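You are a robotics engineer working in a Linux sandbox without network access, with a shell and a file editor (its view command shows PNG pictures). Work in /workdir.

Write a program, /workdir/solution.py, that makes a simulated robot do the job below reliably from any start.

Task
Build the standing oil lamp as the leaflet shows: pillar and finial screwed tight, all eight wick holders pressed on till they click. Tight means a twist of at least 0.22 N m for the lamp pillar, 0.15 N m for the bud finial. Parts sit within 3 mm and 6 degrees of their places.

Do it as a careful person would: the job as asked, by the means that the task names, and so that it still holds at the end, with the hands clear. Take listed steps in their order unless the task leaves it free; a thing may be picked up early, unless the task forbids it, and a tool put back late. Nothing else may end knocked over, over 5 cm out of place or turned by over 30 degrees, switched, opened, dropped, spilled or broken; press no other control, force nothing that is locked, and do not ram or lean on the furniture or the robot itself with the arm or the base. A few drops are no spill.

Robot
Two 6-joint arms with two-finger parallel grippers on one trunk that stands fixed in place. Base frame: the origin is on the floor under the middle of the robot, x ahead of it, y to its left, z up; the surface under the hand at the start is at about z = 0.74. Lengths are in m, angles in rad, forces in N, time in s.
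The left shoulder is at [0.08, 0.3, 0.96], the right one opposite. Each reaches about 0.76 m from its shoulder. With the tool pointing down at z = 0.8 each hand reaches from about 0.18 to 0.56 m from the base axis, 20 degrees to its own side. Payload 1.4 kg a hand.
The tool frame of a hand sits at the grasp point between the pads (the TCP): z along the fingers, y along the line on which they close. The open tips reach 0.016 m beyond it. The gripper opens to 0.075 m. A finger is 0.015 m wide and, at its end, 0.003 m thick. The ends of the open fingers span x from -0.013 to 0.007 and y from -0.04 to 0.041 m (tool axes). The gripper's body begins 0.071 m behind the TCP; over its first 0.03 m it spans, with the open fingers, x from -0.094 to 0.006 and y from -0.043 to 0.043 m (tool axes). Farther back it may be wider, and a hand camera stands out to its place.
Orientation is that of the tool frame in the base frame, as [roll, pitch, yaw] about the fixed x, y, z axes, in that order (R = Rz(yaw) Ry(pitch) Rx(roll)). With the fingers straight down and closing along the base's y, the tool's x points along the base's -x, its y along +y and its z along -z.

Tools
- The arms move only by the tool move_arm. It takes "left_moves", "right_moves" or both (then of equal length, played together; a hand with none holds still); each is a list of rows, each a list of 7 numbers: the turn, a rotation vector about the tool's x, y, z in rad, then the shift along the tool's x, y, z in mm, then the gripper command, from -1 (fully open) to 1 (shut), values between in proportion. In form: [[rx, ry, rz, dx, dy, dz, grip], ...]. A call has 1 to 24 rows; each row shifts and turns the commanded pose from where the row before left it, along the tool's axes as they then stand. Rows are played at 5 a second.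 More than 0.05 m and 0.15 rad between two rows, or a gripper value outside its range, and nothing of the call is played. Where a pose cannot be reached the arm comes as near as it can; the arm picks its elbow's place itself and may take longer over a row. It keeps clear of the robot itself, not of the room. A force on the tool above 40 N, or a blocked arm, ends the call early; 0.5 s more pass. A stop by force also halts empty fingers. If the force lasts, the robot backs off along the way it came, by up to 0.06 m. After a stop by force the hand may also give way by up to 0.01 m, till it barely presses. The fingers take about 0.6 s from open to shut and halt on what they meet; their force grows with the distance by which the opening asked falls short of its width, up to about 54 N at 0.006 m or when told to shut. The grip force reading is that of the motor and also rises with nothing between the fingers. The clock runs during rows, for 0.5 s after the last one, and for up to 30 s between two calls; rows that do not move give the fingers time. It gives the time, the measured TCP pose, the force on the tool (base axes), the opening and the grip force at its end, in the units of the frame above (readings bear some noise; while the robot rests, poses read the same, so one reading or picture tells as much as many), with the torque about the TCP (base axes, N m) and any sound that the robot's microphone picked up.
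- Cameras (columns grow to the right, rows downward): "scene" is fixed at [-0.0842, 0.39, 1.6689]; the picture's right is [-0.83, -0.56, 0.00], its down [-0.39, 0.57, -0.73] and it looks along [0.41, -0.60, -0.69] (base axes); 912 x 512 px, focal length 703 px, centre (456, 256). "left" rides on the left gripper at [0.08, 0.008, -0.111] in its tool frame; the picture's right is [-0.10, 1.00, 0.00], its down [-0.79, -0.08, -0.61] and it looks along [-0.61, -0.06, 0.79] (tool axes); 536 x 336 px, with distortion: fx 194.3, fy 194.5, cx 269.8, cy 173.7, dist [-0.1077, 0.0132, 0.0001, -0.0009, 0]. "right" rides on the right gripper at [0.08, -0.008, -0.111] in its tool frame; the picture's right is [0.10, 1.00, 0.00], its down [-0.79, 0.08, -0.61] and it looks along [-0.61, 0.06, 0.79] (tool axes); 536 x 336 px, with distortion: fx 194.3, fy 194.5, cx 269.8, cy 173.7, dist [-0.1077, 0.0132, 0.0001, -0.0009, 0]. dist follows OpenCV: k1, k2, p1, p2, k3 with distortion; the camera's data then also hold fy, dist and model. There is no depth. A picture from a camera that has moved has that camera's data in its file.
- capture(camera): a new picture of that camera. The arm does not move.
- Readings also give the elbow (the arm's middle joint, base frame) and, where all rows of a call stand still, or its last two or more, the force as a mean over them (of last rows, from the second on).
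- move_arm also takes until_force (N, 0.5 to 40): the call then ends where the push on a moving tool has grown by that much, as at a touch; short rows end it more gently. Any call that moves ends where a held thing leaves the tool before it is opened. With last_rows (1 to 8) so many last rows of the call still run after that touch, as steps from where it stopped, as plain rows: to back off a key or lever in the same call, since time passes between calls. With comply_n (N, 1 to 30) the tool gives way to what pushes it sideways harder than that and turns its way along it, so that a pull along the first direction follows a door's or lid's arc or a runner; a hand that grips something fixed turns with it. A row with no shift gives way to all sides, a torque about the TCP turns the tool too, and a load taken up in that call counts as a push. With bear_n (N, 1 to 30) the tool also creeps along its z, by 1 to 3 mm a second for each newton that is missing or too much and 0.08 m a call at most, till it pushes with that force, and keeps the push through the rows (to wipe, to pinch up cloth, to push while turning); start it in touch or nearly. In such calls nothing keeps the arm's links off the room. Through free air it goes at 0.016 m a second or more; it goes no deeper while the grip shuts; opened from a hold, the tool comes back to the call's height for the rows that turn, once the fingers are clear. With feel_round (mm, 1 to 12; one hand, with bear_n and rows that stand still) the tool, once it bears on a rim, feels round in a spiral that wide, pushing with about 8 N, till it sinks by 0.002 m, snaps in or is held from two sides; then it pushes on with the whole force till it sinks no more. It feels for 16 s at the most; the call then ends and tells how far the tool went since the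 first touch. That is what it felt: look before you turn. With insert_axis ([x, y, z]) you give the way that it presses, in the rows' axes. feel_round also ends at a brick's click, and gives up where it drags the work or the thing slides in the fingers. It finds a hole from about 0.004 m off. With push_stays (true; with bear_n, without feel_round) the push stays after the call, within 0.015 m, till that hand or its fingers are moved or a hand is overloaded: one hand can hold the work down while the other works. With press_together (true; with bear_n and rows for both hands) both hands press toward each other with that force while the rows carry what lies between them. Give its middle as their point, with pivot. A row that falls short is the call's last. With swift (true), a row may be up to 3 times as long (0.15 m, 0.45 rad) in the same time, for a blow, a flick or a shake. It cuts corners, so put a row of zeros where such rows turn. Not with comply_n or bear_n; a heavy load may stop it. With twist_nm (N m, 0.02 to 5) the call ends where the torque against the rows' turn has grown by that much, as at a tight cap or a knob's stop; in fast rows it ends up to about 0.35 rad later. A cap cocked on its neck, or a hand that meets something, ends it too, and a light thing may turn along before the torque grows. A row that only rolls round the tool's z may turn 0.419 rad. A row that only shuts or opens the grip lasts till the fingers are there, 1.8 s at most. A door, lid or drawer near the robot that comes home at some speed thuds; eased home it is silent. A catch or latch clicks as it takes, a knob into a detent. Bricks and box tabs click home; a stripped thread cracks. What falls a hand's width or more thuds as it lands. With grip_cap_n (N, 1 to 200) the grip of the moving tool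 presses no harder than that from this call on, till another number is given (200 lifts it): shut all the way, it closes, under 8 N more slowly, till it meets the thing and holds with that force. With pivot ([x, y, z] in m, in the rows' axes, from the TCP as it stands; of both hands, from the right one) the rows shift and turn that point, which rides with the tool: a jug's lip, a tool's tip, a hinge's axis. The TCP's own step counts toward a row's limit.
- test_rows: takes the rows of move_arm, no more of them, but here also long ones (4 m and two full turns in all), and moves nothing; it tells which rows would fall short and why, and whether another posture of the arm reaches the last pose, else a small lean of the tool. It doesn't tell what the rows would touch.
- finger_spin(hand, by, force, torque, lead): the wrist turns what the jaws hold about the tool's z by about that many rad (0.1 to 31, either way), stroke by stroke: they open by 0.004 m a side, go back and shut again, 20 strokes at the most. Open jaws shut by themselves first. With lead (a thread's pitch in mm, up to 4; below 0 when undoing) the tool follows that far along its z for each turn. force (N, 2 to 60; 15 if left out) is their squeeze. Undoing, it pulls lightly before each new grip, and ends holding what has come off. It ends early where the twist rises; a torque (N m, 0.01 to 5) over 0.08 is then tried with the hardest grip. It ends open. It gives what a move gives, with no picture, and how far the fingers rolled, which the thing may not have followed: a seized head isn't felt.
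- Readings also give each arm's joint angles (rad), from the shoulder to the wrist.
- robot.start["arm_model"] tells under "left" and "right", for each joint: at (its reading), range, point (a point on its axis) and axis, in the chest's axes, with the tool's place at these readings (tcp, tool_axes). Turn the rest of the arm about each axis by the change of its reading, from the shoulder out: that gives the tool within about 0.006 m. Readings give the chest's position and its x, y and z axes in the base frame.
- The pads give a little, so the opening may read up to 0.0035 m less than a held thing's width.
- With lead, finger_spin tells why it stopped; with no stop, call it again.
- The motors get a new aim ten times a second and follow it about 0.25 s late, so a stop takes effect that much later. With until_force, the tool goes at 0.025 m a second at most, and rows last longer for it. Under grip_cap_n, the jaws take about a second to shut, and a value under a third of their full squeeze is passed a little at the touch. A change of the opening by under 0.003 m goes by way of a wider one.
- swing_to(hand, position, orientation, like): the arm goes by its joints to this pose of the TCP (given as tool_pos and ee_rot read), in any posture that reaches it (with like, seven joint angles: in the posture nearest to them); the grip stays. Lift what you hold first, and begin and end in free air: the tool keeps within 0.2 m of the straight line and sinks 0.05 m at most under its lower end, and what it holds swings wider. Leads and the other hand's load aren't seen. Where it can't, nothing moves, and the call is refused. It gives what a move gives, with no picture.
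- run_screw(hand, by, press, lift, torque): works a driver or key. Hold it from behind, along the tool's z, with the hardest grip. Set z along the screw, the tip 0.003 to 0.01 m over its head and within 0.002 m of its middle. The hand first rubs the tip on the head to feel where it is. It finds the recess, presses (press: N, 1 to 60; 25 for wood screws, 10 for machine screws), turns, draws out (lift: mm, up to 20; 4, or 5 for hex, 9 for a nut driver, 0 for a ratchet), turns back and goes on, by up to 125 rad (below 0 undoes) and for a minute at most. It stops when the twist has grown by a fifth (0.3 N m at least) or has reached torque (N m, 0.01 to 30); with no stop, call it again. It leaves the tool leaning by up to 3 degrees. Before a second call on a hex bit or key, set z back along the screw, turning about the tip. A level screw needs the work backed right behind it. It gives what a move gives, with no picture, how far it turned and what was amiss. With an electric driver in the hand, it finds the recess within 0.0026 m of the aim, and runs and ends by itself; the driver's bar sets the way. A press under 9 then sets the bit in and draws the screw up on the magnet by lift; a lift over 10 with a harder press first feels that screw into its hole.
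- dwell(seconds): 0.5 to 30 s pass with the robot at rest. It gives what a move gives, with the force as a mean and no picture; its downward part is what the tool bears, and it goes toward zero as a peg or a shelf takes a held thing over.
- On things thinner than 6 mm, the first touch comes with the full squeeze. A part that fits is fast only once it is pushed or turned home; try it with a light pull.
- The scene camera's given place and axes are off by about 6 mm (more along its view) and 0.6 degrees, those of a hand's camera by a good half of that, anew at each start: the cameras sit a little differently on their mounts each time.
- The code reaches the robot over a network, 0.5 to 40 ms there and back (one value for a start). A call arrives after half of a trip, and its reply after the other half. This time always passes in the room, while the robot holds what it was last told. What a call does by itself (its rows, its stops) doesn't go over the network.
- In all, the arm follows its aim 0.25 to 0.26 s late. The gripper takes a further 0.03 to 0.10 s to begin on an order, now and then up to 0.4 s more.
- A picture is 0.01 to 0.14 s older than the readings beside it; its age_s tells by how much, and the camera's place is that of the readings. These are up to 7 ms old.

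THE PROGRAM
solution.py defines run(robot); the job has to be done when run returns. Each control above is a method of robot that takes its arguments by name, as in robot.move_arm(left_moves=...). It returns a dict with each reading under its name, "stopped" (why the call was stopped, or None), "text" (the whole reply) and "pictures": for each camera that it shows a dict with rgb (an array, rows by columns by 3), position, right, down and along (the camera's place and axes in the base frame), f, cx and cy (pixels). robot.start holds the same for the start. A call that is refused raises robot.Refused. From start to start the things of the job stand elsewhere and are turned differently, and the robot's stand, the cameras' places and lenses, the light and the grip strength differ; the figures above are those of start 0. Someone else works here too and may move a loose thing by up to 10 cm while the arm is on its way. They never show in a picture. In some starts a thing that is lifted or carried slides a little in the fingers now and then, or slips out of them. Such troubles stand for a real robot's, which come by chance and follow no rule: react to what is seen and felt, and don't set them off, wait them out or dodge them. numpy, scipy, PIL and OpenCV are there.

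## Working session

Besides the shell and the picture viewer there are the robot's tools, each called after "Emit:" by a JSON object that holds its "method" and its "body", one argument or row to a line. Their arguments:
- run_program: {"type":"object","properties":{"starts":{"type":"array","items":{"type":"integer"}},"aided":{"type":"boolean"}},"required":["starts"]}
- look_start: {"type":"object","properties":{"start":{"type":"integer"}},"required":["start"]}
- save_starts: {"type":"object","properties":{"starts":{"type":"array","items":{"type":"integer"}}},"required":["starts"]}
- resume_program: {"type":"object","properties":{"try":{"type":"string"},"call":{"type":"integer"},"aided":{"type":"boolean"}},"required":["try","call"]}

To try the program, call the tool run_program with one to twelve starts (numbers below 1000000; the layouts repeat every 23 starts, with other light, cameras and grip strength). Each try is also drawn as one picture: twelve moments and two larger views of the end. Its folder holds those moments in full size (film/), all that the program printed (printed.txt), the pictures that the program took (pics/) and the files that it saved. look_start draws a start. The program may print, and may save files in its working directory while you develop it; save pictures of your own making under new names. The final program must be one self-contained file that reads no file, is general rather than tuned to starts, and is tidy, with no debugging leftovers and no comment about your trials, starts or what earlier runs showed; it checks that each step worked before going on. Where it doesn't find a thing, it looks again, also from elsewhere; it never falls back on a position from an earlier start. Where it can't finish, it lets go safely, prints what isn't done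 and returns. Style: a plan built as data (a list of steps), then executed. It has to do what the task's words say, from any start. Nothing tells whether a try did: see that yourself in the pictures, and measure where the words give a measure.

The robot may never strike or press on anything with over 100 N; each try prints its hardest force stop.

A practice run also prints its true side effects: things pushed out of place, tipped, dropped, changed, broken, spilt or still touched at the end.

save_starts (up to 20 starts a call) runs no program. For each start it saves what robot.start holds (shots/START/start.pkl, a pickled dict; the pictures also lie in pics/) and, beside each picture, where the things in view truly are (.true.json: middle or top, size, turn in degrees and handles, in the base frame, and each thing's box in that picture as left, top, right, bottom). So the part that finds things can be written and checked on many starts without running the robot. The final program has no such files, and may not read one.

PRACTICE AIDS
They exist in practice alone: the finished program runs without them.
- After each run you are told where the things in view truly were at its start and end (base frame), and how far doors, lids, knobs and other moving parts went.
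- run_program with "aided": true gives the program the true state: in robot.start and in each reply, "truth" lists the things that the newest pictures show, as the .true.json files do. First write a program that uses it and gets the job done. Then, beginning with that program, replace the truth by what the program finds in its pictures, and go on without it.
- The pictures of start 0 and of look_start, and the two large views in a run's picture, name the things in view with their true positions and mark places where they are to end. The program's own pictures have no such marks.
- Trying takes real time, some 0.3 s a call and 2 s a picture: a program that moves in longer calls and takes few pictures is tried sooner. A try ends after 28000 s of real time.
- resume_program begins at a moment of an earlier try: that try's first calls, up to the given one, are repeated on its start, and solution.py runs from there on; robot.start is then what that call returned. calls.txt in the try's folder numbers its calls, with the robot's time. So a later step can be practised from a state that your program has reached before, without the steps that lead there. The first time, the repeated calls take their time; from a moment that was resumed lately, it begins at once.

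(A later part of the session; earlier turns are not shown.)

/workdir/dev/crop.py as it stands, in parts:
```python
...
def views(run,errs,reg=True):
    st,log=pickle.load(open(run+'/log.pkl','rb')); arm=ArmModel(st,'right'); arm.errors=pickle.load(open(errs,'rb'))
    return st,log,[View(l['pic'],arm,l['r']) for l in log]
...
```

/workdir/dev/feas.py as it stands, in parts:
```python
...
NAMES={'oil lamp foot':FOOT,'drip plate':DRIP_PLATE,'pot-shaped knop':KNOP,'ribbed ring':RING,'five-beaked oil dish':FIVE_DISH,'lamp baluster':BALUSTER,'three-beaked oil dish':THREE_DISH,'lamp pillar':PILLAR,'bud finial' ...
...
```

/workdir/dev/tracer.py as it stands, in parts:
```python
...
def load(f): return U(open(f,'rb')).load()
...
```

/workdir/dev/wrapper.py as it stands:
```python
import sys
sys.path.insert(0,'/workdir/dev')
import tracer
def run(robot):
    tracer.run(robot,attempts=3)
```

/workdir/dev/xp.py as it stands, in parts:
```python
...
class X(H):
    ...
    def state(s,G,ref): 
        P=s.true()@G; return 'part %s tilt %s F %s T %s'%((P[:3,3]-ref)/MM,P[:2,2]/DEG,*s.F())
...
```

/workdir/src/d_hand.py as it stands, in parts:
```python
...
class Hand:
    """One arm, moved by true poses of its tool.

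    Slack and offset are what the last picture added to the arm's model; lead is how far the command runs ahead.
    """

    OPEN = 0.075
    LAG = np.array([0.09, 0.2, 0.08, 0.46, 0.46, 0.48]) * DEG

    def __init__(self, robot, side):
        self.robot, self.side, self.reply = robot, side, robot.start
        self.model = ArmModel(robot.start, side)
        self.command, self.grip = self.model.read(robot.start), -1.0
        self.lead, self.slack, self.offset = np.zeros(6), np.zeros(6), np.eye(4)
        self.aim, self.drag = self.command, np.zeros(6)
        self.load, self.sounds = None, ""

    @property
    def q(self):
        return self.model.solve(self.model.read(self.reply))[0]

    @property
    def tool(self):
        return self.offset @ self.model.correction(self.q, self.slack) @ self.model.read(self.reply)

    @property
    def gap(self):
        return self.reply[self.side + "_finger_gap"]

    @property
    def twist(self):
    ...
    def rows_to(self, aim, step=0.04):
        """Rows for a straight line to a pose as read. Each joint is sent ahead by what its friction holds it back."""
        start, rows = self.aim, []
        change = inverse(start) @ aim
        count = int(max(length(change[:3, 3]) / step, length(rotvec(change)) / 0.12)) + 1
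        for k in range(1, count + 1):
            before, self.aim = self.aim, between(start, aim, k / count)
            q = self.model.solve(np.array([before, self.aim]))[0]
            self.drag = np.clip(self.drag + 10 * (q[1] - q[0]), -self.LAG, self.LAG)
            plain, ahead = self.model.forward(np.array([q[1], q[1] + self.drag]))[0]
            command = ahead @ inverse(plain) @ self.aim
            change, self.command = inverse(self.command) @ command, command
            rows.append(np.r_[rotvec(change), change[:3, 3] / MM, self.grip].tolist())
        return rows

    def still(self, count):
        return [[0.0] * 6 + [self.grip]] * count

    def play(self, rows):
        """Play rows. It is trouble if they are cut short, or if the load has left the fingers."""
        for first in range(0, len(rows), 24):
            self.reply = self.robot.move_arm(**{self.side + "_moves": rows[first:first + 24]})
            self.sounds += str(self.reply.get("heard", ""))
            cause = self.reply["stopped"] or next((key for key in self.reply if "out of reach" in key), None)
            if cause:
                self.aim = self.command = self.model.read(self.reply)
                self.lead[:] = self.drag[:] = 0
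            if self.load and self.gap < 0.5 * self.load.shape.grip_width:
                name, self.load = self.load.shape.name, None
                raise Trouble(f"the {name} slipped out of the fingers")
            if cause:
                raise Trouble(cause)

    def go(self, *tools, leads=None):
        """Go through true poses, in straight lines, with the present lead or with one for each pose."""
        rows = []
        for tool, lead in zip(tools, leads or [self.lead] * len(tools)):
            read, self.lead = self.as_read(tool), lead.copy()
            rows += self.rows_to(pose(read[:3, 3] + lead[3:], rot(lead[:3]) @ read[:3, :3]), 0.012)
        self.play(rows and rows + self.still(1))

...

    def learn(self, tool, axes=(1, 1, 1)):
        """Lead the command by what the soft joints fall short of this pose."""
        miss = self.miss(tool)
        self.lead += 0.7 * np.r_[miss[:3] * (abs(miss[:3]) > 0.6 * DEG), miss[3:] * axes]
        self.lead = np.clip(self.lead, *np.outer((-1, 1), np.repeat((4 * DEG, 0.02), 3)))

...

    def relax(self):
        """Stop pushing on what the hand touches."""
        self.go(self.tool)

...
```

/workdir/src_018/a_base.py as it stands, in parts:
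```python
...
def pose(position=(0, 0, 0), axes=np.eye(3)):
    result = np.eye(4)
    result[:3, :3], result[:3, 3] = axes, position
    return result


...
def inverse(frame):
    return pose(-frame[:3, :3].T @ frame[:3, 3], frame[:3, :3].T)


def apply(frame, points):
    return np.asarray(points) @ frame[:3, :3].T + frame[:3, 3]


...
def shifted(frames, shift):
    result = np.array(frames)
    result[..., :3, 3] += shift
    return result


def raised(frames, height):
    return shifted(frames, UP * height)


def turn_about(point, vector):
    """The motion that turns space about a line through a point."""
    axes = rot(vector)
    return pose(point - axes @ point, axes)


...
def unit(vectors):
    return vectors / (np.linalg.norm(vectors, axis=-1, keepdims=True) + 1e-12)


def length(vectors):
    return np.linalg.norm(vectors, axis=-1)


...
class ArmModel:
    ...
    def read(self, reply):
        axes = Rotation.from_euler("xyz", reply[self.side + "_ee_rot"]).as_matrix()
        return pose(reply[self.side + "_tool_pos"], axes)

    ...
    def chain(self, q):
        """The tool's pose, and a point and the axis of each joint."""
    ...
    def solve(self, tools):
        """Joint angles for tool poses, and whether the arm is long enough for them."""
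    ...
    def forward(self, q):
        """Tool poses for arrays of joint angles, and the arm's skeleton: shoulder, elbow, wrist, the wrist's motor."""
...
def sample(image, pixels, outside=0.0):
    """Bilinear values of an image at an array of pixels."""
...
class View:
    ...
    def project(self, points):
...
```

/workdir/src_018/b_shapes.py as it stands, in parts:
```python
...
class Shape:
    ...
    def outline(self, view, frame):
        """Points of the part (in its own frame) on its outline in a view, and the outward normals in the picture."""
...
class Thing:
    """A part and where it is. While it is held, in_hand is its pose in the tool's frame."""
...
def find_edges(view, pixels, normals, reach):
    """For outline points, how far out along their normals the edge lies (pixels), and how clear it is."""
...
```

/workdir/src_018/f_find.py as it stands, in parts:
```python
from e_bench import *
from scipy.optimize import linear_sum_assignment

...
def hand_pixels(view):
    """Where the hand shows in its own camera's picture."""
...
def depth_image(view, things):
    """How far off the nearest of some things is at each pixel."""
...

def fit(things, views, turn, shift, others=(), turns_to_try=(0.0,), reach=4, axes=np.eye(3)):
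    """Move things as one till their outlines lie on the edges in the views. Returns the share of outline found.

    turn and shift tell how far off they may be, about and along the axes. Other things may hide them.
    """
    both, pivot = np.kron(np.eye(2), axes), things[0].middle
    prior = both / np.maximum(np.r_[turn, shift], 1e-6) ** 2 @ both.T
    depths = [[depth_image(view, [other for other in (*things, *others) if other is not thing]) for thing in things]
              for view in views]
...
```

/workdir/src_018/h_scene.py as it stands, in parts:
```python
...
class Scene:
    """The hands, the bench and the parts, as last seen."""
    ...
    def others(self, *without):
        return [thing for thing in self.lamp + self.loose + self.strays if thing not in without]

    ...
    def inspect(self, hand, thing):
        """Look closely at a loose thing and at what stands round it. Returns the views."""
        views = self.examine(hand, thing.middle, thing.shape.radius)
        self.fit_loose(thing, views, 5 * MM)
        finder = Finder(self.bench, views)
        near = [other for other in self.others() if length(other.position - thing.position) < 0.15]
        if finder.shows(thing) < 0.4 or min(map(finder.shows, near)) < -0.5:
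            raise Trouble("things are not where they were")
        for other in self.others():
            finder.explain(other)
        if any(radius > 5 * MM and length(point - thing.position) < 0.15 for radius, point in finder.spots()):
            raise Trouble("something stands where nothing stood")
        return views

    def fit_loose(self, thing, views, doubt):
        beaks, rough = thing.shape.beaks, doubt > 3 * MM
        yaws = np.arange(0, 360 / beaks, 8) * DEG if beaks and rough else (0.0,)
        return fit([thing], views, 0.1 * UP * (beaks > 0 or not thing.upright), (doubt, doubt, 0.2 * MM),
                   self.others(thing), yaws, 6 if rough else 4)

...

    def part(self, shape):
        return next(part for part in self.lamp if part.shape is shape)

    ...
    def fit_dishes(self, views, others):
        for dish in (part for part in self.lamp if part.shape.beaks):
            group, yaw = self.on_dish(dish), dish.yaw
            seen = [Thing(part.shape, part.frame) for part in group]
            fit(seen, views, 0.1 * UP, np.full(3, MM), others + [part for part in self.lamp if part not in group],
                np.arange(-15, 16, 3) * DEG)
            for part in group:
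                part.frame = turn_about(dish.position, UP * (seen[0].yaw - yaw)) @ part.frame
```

```bash
cd /workdir; cp dev/wrapper.py solution.py; python - <<'E'
p='src/d_hand.py'; s=open(p).read()
s=s.replace('''    Slack and offset are what the last picture added to the arm's model; lead is how far the command runs ahead.
''','''    Slack and offset are what the last picture added to the arm's model. The aim runs ahead of the tool by the lead,
    against sag, and the command runs ahead of the aim by each joint's drag, against friction.
''')
s=s.replace('''    LAG = np.array([0.09, 0.2, 0.08, 0.46, 0.46, 0.48]) * DEG
''','''    # for each joint: how far friction holds it back, and how far it yields to a N m
    LAG = np.array([0.05, 0.15, 0.06, 0.36, 0.3, 0.36]) * DEG
    YIELD = np.array([0.13, 0.13, 0.15, 1.0, 1.2, 1.2]) * DEG
    TOUCH = 2.5
''')
s=s.replace('''        self.load, self.sounds = None, ""
''','''        self.load, self.clicked = None, False
''')
s=s.replace('''            self.sounds += str(self.reply.get("heard", ""))
''','''            self.clicked |= "snap" in str(self.reply.get("heard"))
''')
s=s.replace('''    @property
    def twist(self):''','''    @property
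    def borne(self):
        return self.reply[self.side + "_wrist_force"][2]

    @property
    def twist(self):''')
s=s.replace('''Rows for a straight line to a pose as read. Each joint is sent ahead by what its friction holds it back.''','''Rows for a straight line to a pose as read.''')
a=s.index('    def learn('); b=s.index('    def relax(')
s=s[:a]+'''    def above(self, tool):
        return self.tool[2, 3] - tool[2, 3]

    def learn(self, tool):
        """Lead the aim by what the soft joints fall short of this pose."""
        miss = self.miss(tool)
        self.lead += 0.6 * np.r_[miss[:3] * (abs(miss[:3]) > 0.6 * DEG), miss[3:]]
        self.lead = np.clip(self.lead, *np.outer((-1, 1), np.repeat((4 * DEG, 0.02), 3)))

    def settle(self, tool, tolerance=0.8 * MM):
        for _ in range(5):
            self.go(tool)
            miss = self.miss(tool)
            if length(miss[3:] * (1, 1, 0.5)) < tolerance and length(miss[:3]) < 1.2 * DEG:
                break
            self.learn(tool)

    def press(self, force):
        """From where the hand stands, push straight down with a force."""
        q = self.q
        tool, points, axes = self.model.chain(q)
        torques = -force * np.cross(axes, tool[:3, 3] - points)[:, 2]
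        self.play(self.rows_to(self.model.forward(q + self.YIELD * torques)[0], 4 * MM) + self.still(1))

    def lower(self, tool, free, spots=(), beyond=0.0):
        """Go straight down to a pose, or a little beyond it, till something bears the hand or a click is heard.

        Heights count from the pose. Under the height free, what is held may be guided by a rod; near the heights
        in spots a touch is likely. Returns the height at which the hand ends.
        """
        height, forces, self.clicked = self.above(tool), [], False
        for _ in range(80):
            if height <= -beyond or self.clicked:
                break
            nearest = min((abs(height - spot) for spot in spots), default=1.0)
            height = max(height - np.clip(0.5 * nearest - MM, 1.5 * MM, 5 * MM), -beyond)
            self.go(raised(tool, height))
            forces.append(self.borne)
            idle = np.median(forces[:3])
            if self.borne > idle + self.TOUCH or self.above(tool) > height + 6 * MM:
                self.press(idle + 2 * self.TOUCH)
                if self.borne > idle + self.TOUCH:
                    break
                height = self.above(tool)
            elif height >= free:
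                self.learn(raised(tool, height))
        return self.above(tool)

'''+s[b:]
open(p,'w').write(s)

p='src/f_find.py'; s=open(p).read()
a=s.index('def fit(')
s=s[:a]+'''def fit(things, views, turn, shift, others=(), starts=(np.eye(4),), reach=4):
    """Move things as one till their outlines lie on the edges in the views. Returns the share of outline found.

    turn and shift tell how far off they may be: for the base's axes, or as a matrix with a column for each way.
    The search begins from each of the motions in starts, and prefers the first. Other things may hide the things.
    A bright or dark background makes outlines seem a little narrower or wider; that is fitted as well.
    """
    doubt, pivot = block_diag(*(np.diag(ways) if np.ndim(ways) == 1 else ways for ways in (turn, shift)), 0.5), things[0].middle
    prior = np.linalg.inv(doubt @ doubt.T + 1e-12 * np.eye(7))
    depths = [[depth_image(view, [other for other in (*things, *others) if other is not thing]) for thing in things]
              for view in views]

    def outlines(view, hiding, motion):
        """Points of the things as they stand now that will lie on the outline after a motion."""
        found = []
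        for thing, depth in zip(things, hiding):
            local, normals, spans = thing.shape.outline(view, motion @ thing.frame)
            points = apply(motion @ thing.frame, local)
            pixels = view.project(points)
            seen = (sample(hand_pixels(view), pixels - 2 * normals) < 0.5) & (
                sample(depth, pixels) > length(points - view.eye) - 0.007)
            found.append((apply(thing.frame, local[seen]), normals[seen], spans[seen]))
        return view, *map(np.concatenate, zip(*found))

    def settle(motion, total, reaches):
        sights = [outlines(view, hiding, motion) for view, hiding in zip(views, depths)]
        for reach in reaches:
            normal, pull, hits, count = prior.copy(), -prior @ total, 0.0, 20.0
            for view, points, normals, spans in sights:
                points = apply(motion, points)
                pixels = view.project(points)
                offset, clear = find_edges(view, pixels + total[6] * normals, normals, reach)
                gain = np.sum((view.project(points + 1e-4 * np.eye(3)[:, None]) - pixels) * normals, 2).T / 1e-4
                rows = np.c_[np.cross(points - apply(motion, pivot), gain), gain, np.ones(len(gain))]
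                weight = spans * clear / (1 + (offset / (0.35 * reach)) ** 2) ** 2
                normal += (rows.T * weight) @ rows
                pull += (rows.T * weight) @ offset
                hits, count = hits + np.sum(spans * clear / (1 + offset ** 4)), count + spans.sum()
            change = np.linalg.solve(normal, pull)
            motion, total = shifted(turn_about(apply(motion, pivot), change[:3]) @ motion, change[3:6]), total + change
            total[6] = np.clip(total[6], -0.7, 0.7)
        return motion, total, hits / count

    tries = [settle(start, np.zeros(7), (reach, reach, 3, 3, 2, 2)) for start in starts]
    best = np.argmax([state[2] + 0.04 * (state is tries[0]) for state in tries])
    motion, _, share = settle(*tries[best][:2], (2, 2, 2))
    for thing in things:
        thing.frame = motion @ thing.frame
    return share


def spins(thing, degrees):
    return [turn_about(thing.position, UP * angle * DEG) for angle in degrees]
'''
s=s.replace('from scipy.optimize import linear_sum_assignment','from scipy.linalg import block_diag\nfrom scipy.optimize import linear_sum_assignment')
open(p,'w').write(s)

p='src/h_scene.py'; s=open(p).read()
a=s.index('    def fit_loose('); b=s.index('    def part(')
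s=s[:a]+'''    def fit_loose(self, thing, views, shift, search=False):
        beaks = thing.shape.beaks
        starts = spins(thing, range(0, 360 // beaks, 8) if beaks and search else [0])
        return fit([thing], views, 0.1 * UP * (beaks > 0 or not thing.upright), shift, self.others(thing), starts,
                   6 if search else 4)

    def fit_held(self, hand, view):
        """Refit a held part. The picture does not tell how far off it is; if it has slid, it did so up or down."""
        thing, across = hand.load, view.tool[:3, 1]
        thing.frame = view.tool @ thing.in_hand
        before, ray = thing.middle, unit(thing.middle - view.eye)
        flat = np.eye(3) - np.outer(ray, ray)
        turn = np.column_stack([0.3 * across, 0.15 * np.cross(across, UP), 3 * (thing.shape.beaks > 0) * thing.frame[:3, 2]]) * DEG
        slides = np.r_[0, 4 * MM, -np.arange(4 * MM, max(thing.shape.height - thing.shape.grip_height, 0.013), 4 * MM)]
        share = fit([thing], [view], turn, 0.3 * MM * flat, starts=[pose(UP * slide) for slide in slides], reach=5)
        moved = flat @ (thing.middle - before)
        slide = moved[2] / flat[2, 2]
        slide -= np.clip(slide, *np.array([-1.3, 1.3]) * MM / np.sqrt(flat[2, 2]))
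        thing.frame = shifted(thing.frame, before + moved + slide * ray[2] * ray - thing.middle)
        turn[:, 0] *= 12
        swung = Thing(thing.shape, thing.frame)
        swings = [turn_about(apply(view.tool, 0.009 * UP), across * angle * DEG) for angle in (0, -7, 7, -14, 14)]
        better = fit([swung], [view], turn, 0.3 * MM * flat, starts=swings, reach=5)
        if better > share + (0.03 if thing.shape.radius > 0.04 or abs(slide) > 2 * MM else 0.15):
            thing.frame, share = swung.frame, better
        thing.in_hand = inverse(view.tool) @ thing.frame
        return share

'''+s[b:]
s=s.replace("self.fit_loose(thing, views, 5 * MM)","self.fit_loose(thing, views, (5 * MM, 5 * MM, 0.3 * MM), search=True)")
s=s.replace('''                np.arange(-15, 16, 3) * DEG)''','''                spins(dish, sorted(range(-15, 16, 3), key=abs)))''')
open(p,'w').write(s)
E
cat > dev/held.py <<'E'
# replay fit_held over a run's pictures, from the raw in-hand pose
import sys,glob; sys.path.insert(0,'/workdir/dev')
from tracer import *
from feas import NAMES
class H: pass
tot=[]
for run in sys.argv[1:]:
  cur=None; k=0
  for n in sorted(int(f.split('/')[-1][:-4]) for f in glob.glob(f'runs/{run}/ov/*.pkl')):
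    v,before,after,truth=load(f'runs/{run}/ov/{n}.pkl'); s,f,h=after[-1]; v.rgb=np.float32(v.rgb)
    if h is None or abs(inverse(v.tool)@f-h).max()>.004 or not truth: cur=None; continue
    foot=[F for S,F,_ in after if S is FOOT][0][:3,3]
    if cur is None or cur.shape is not s: cur=Thing(s,f); cur.in_hand=before[-1][2]; k=0; txt=''; raw=cur.in_hand
    if k>=1: continue
    hd=H(); hd.load=cur; old=cur.in_hand; t0=time.time(); sh=Scene.fit_held(None,hd,v); f=cur.frame
    txt+=' %.2f/%.1f/%.0f°'%(sh,1e3*length(apply(old,UP*.01)-apply(cur.in_hand,UP*.01)),np.arccos(min(1,old[:3,2]@cur.in_hand[:3,2]))/DEG)
    if length((f[:3,3]-foot)[:2])>.06: continue
    k+=1
    tf=[t for t in truth if NAMES.get(t['name']) is FOOT]; th=[t for t in truth if NAMES.get(t["name"]) is s]
    if not tf or not th or s.beaks: print(run[9:],n,s.name[:5],txt); continue
    c=tf[0]['centre'][:2]; off=getattr(v,'offset',np.eye(4)); ray=unit(f[:3,3]-v.eye); out=unit(ray*(1,1,0))
    mine=apply(off@f,UP*s.height/2)-foot
    t=min(th,key=lambda t:length(np.array(t['centre'])-np.r_[c,.74]-mine)); e=(mine-np.array(t['centre'])+np.r_[c,.74])*1e3
    if length(e)<30: print(run[9:],n,s.name[:5],'ray %.0f'%(np.arccos(-ray[2])/DEG),'out %.1f acr %.1f up %.1f'%(e@out,e@np.cross(UP,out),e[2]),txt,'%.1fs'%(time.time()-t0))
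E
OMP_NUM_THREADS=1 python dev/held.py 018_start15 018_start2 018_start4 018_start9 018_start1
```

```text
15 80 drip  ray 40 out -0.8 acr 0.2 up -0.5  0.80/0.8/0° 0.83/0.2/0° 0.1s
15 139 knop ray 39 out 0.2 acr 0.1 up -1.5  0.70/0.3/0° 0.74/0.3/0° 0.1s
15 198 ribbe ray 46 out -0.4 acr 0.7 up -1.1  0.82/0.6/0° 0.75/0.4/0° 0.1s
15 251 pilla ray 36 out -0.0 acr -0.0 up -0.4  0.82/0.4/0° 0.75/0.4/0° 0.2s
15 497 five-  0.72/0.9/1° 0.72/0.4/0°
15 561 wick  ray 48 out 2.7 acr 1.6 up -1.8  0.56/3.0/0° 0.43/0.2/0° 0.1s
15 617 wick  ray 48 out 1.7 acr -0.7 up 0.4  0.66/0.5/0° 0.32/0.2/0° 0.1s
15 724 wick  ray 42 out 0.3 acr -0.9 up -0.8  0.63/0.5/0° 0.63/0.3/0° 0.1s
15 815 wick  ray 37 out 1.7 acr -0.6 up -0.5  0.68/0.3/0° 0.60/0.3/0° 0.1s
15 868 balus ray 54 out 0.3 acr 0.7 up -0.7  0.66/0.6/0° 0.71/0.0/0° 0.1s
15 930 three  0.80/0.3/0° 0.64/0.5/0°
15 985 wick  ray 50 out 0.7 acr 1.0 up -0.2  0.62/0.2/0° 0.64/0.4/0° 0.1s
15 1038 wick  ray 64 out -2.2 acr -0.2 up 0.4  0.51/0.3/0° 0.52/0.4/0° 0.1s
15 1150 wick  ray 53 out 1.4 acr -0.8 up -0.5  0.52/0.4/0° 0.48/0.3/0° 0.1s
15 1205 finia ray 62 out -0.4 acr 0.8 up 0.5  0.57/0.2/0° 0.56/0.2/0° 0.1s
2 80 drip  ray 43 out 1.6 acr -0.1 up -0.7  0.70/1.0/3° 0.66/0.4/0° 0.1s
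2 140 knop ray 38 out 0.3 acr 0.4 up -2.3  0.78/2.7/1° 0.76/0.1/0° 0.1s
2 192 ribbe ray 32 out 0.2 acr 0.6 up -2.2  0.73/1.4/2° 0.73/0.4/0° 0.1s
2 245 pilla ray 38 out -1.4 acr -0.1 up 0.1  0.83/1.2/0° 0.80/0.3/0° 0.2s
2 462 five-  0.77/1.5/0° 0.77/0.1/0°
2 519 wick  ray 23 out -0.8 acr 0.6 up -2.8  0.36/2.1/0° 0.57/1.0/1° 0.1s
2 574 wick  ray 49 out 0.3 acr -1.8 up -0.9  0.56/0.8/0° 0.57/0.4/0° 0.1s
2 623 wick  ray 51 out 1.7 acr -3.0 up 0.8  0.18/0.2/0° 0.35/0.0/0° 0.1s
2 670 wick  ray 56 out 0.8 acr 0.7 up -0.9  0.54/1.0/1° 0.46/0.3/0° 0.1s
2 771 balus ray 45 out 2.1 acr 0.1 up -3.2  0.68/3.3/3° 0.75/0.3/0° 0.1s
2 835 three  0.82/0.9/0° 0.79/0.4/0°
2 886 wick  ray 45 out -0.7 acr -0.4 up 0.3  0.43/0.6/0° 0.57/0.5/0° 0.1s
2 981 wick  ray 64 out 1.8 acr 0.1 up -1.2  0.34/0.3/0° 0.41/0.5/0° 0.1s
4 81 drip  ray 41 out 3.5 acr -0.1 up -2.1  0.65/3.1/2° 0.56/0.4/0° 0.1s
4 140 knop ray 39 out 0.6 acr 0.9 up -2.5  0.55/0.4/0° 0.72/1.0/0° 0.1s
4 196 ribbe ray 33 out -0.0 acr 0.0 up -2.1  0.67/0.9/0° 0.67/0.7/0° 0.1s
4 251 pilla ray 31 out 5.8 acr 4.4 up -12.7  0.77/27.9/0° 0.57/7.4/0° 0.2s
9 157 drip  ray 70 out -2.0 acr 0.3 up -1.2  0.60/4.1/0° 0.61/0.5/1° 0.3s
9 220 knop ray 56 out 1.6 acr -0.2 up -1.7  0.74/0.8/0° 0.75/0.1/0° 0.1s
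9 269 ribbe ray 53 out 0.5 acr 0.1 up -0.9  0.60/0.3/0° 0.80/0.8/0° 0.1s
9 324 pilla ray 53 out 0.3 acr -0.2 up -1.1  0.72/1.2/0° 0.74/0.2/0° 0.2s
9 663 five-  0.64/0.5/0° 0.53/0.4/0°
9 745 wick  ray 77 out 5.9 acr 0.5 up -2.8  0.71/0.5/0° 0.65/0.1/0° 0.1s
9 1094 wick  ray 65 out 5.6 acr 0.6 up -3.7  0.53/0.5/0° 0.64/0.4/0° 0.1s
9 1495 wick  ray 72 out 4.2 acr 1.1 up -3.1  0.74/0.5/0° 0.66/0.4/0° 0.1s
1 136 drip  ray 73 out -5.1 acr 0.3 up -1.3  0.66/3.3/1° 0.64/0.5/0° 0.3s
1 212 knop ray 57 out -0.4 acr 0.4 up -0.8  0.52/0.6/0° 0.67/0.6/0° 0.1s
1 271 ribbe ray 64 out -1.6 acr 0.8 up -0.1  0.47/0.5/0° 0.57/0.4/0° 0.1s
1 337 pilla ray 53 out 0.3 acr -0.8 up -1.7  0.78/3.4/1° 0.84/0.7/0° 0.2s
```

```bash
cd /workdir; grep -n "fit wick\|pick(\|put_down" runs/018_start9/log.txt | cut -c1-150 | head -24; echo; sed -n '/===== 3/,$p' runs/018_start19/log.txt | grep -v "look\|travel" | cut -c1-170 | head -16; OMP_NUM_THREADS=1 python dev/ovs.py 018_start19 ribb 0.06 181 183 187 2>&1 | tail -1; ls runs/018_start19/ov | tr '\n' ' ' | sed 's/[0-9]*.pkl//g'
```

```text
66:  57  307  pick(Move(R drip p@[667.1 -45.6 739.6]/-0 c2.9 tilt45))
136: 130  431  pick(Move(R drip p@[667.4 -45.7 739.5]/-0 c2.8 tilt45))
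176: 197  508  pick(Move(L knop@[279.5 321.4 739.8]/0 c1.2 tilt30))
215: 248  574  pick(Move(L ribbed@[366.1 277.1 740. ]/-0 c2.2 tilt25))
253: 297  639  pick(Move(L pillar@[ 575.9 -105.7  739.8]/-0 c0.6 tilt45))
487: 638 1333  pick(Move(L five-b@[362.4 210.7 739.7]/10 c2.4 tilt40))
533: 717 1429   fit wick h@[280.9 149.4 740.1]/0 1 [v715 v717] share 0.77 d [-1.1  0.2  0.1] r [ 0. -0.  0.]
535: 717 1430  pick(Move(R wick h@[280.9 149.4 740.1]/0 c4.8 tilt50))
539: 723 1436   fit wick h@[279.5 149.4 740.1]/0 1 [v723] share 0.77 d [-1.4 -0.1  0. ] r [-0.  0.  0.]
544: 737 1447   fit wick h@[278.6 151.2 768. ]/0 1 [v737] share 0.68 d [-0.2 -0.1 -0.3] r [0. 0. 0.]
545: 737 1447   fit wick h@[278.5 151.  767.8]/0 1 [v737] share 0.71 d [-0.2 -0.4 -0.5] r [0.5 0.1 0. ]
549: 745 1471  fit wick h@[603.1  34.9 904.5]/-36 1 [v745] share 0.62 d [-0.1  0.  -0.1] r [-0.  0. -0.]
550: 745 1471  fit wick h@[603.1  35.1 904.3]/-36 1 [v745] share 0.63 d [-0.1  0.2 -0.3] r [-0.  0.  0.]
558: 763 1499  fit wick h@[610.3  38.8 915.5]/-36 1 [v763] share 0.73 d [-0.   0.  -0.1] r [ 0. -0.  0.]
559: 763 1499  fit wick h@[610.5  39.3 915.3]/-36 1 [v763] share 0.74 d [ 0.1  0.4 -0.2] r [ 0.5 -0.3  0. ]
567: 784 1528  fit wick h@[613.9  47.5 915.1]/-36 1 [v784] share 0.72 d [-0.1  0.  -0. ] r [ 0. -0.  0.]
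568: 784 1528  fit wick h@[614.   47.9 915.1]/-36 1 [v784] share 0.73 d [-0.   0.3 -0.1] r [ 0.5 -0.3  0. ]
580: 833 1620  fit wick h@[608.1  52.2 913.5]/-36 1 [v833] share 0.72 d [ 0. -0. -0.] r [ 0. -0. -0.]
581: 833 1621  fit wick h@[608.4  52.7 913.4]/-36 1 [v833] share 0.72 d [ 0.2  0.4 -0.1] r [ 0.3 -0.1  0. ]
592: 869 1678  fit wick h@[613.6  55.2 917.8]/-36 1 [v869] share 0.74 d [-0.  0. -0.] r [0. 0. 0.]
593: 869 1678  fit wick h@[613.7  55.5 917.7]/-36 1 [v869] share 0.74 d [ 0.1  0.3 -0.1] r [ 0.3 -0.1  0. ]
604: 901 1724  fit wick h@[608.8  52.  914.6]/-36 1 [v901] share 0.71 d [ 0. -0. -0.] r [ 0. -0. -0.]
605: 901 1724  fit wick h@[609.1  52.5 914.6]/-36 1 [v901] share 0.71 d [ 0.2  0.4 -0.1] r [ 0.4 -0.3  0. ]
616: 938 1784  fit wick h@[613.4  43.1 917.3]/-36 1 [v938] share 0.74 d [-0.1  0.  -0. ] r [-0. -0. -0.]

 178  451 ===== 3 slide the ribbed ring on
 178  452 fetch(ribbed . [R L])
 178  452  next_move([ribbed@[217.3 186.  740. ]/0] . [R L]) -> [Move(L ribbed@[217.3 186.  740. ]/0 c2.3 tilt5) True] 
 178  452  inspect(L ribbed@[217.3 186.  740. ]/0)
 182  460   fit ribbed@[217.5 185.2 740. ]/0 1 [v180 v182] share 0.43 d [ 0.2 -0.8  0. ] r [-0. -0.  0.]
 182  461  next_move([ribbed@[217.5 185.2 740. ]/0] . [R L]) -> [Move(L ribbed@[217.5 185.2 740. ]/0 c2.3 tilt5) True] 
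 182  461  pick(Move(L ribbed@[217.5 185.2 740. ]/0 c2.3 tilt5))
 185  464    settle(T[232.  175.1 808.4]/t5 0.002) -> None miss [-0.5  0.4 -0.4 -1.5 -0.8 -1. ]
 187  466   fit ribbed@[218.4 185.3 740. ]/0 1 [v187] share 0.13 d [1.  0.1 0. ] r [-0. -0.  0.]
 187  466 TROUBLE the ribbed ring is not where it was
 187  466 let_go()
 190  469 survey()
 236  542  follow_lamp(.)
 236  542   fit foot@[465.2  36.7 740. ]/-0 3 [v228 v224 v230 v234] share 0.79 d [-1.4  0.3  0. ] r [-0.  0. -0.]
 236  554 fetch(ribbed . [R L])
 236  554  next_move([ribbed@[218.  185.2 740. ]/0] . [R L]) -> [Move(L ribbed@[218.  185.2 740. ]/0 c2.3 tilt5) True] 
FileNotFoundError: [Errno 2] No such file or directory: '/workdir/runs/018_start19/ov/181.pkl'
117.jpg  121.jpg  123.jpg  129.jpg  142.jpg  148.jpg  178.jpg  180.jpg  182.jpg  187.jpg  224.jpg  228.jpg  230.jpg  234.jpg  238.jpg  240.jpg  246.jpg  264.jpg  285.jpg  287.jpg  289.jpg  295.jpg  297.jpg  303.jpg  48.jpg  50.jpg  53.jpg  55.jpg  62.jpg  78.jpg  84.jpg  
```

```bash
cd /workdir; OMP_NUM_THREADS=1 python dev/ovs.py 018_start19 ribb 0.06 180 182 187; python - <<'E'
import cv2,numpy as np
a=cv2.imread('view/t.png'); b=cv2.imread('runs/018_start19/ov/187.jpg'); b=cv2.resize(b,(630,395)); c=cv2.resize(cv2.imread('runs/018_start9/ov/723.jpg'),(630,395))
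cv2.imwrite('view/t.png',np.vstack([a,np.hstack([b,c])]))
E
```

```text
(no output)
```

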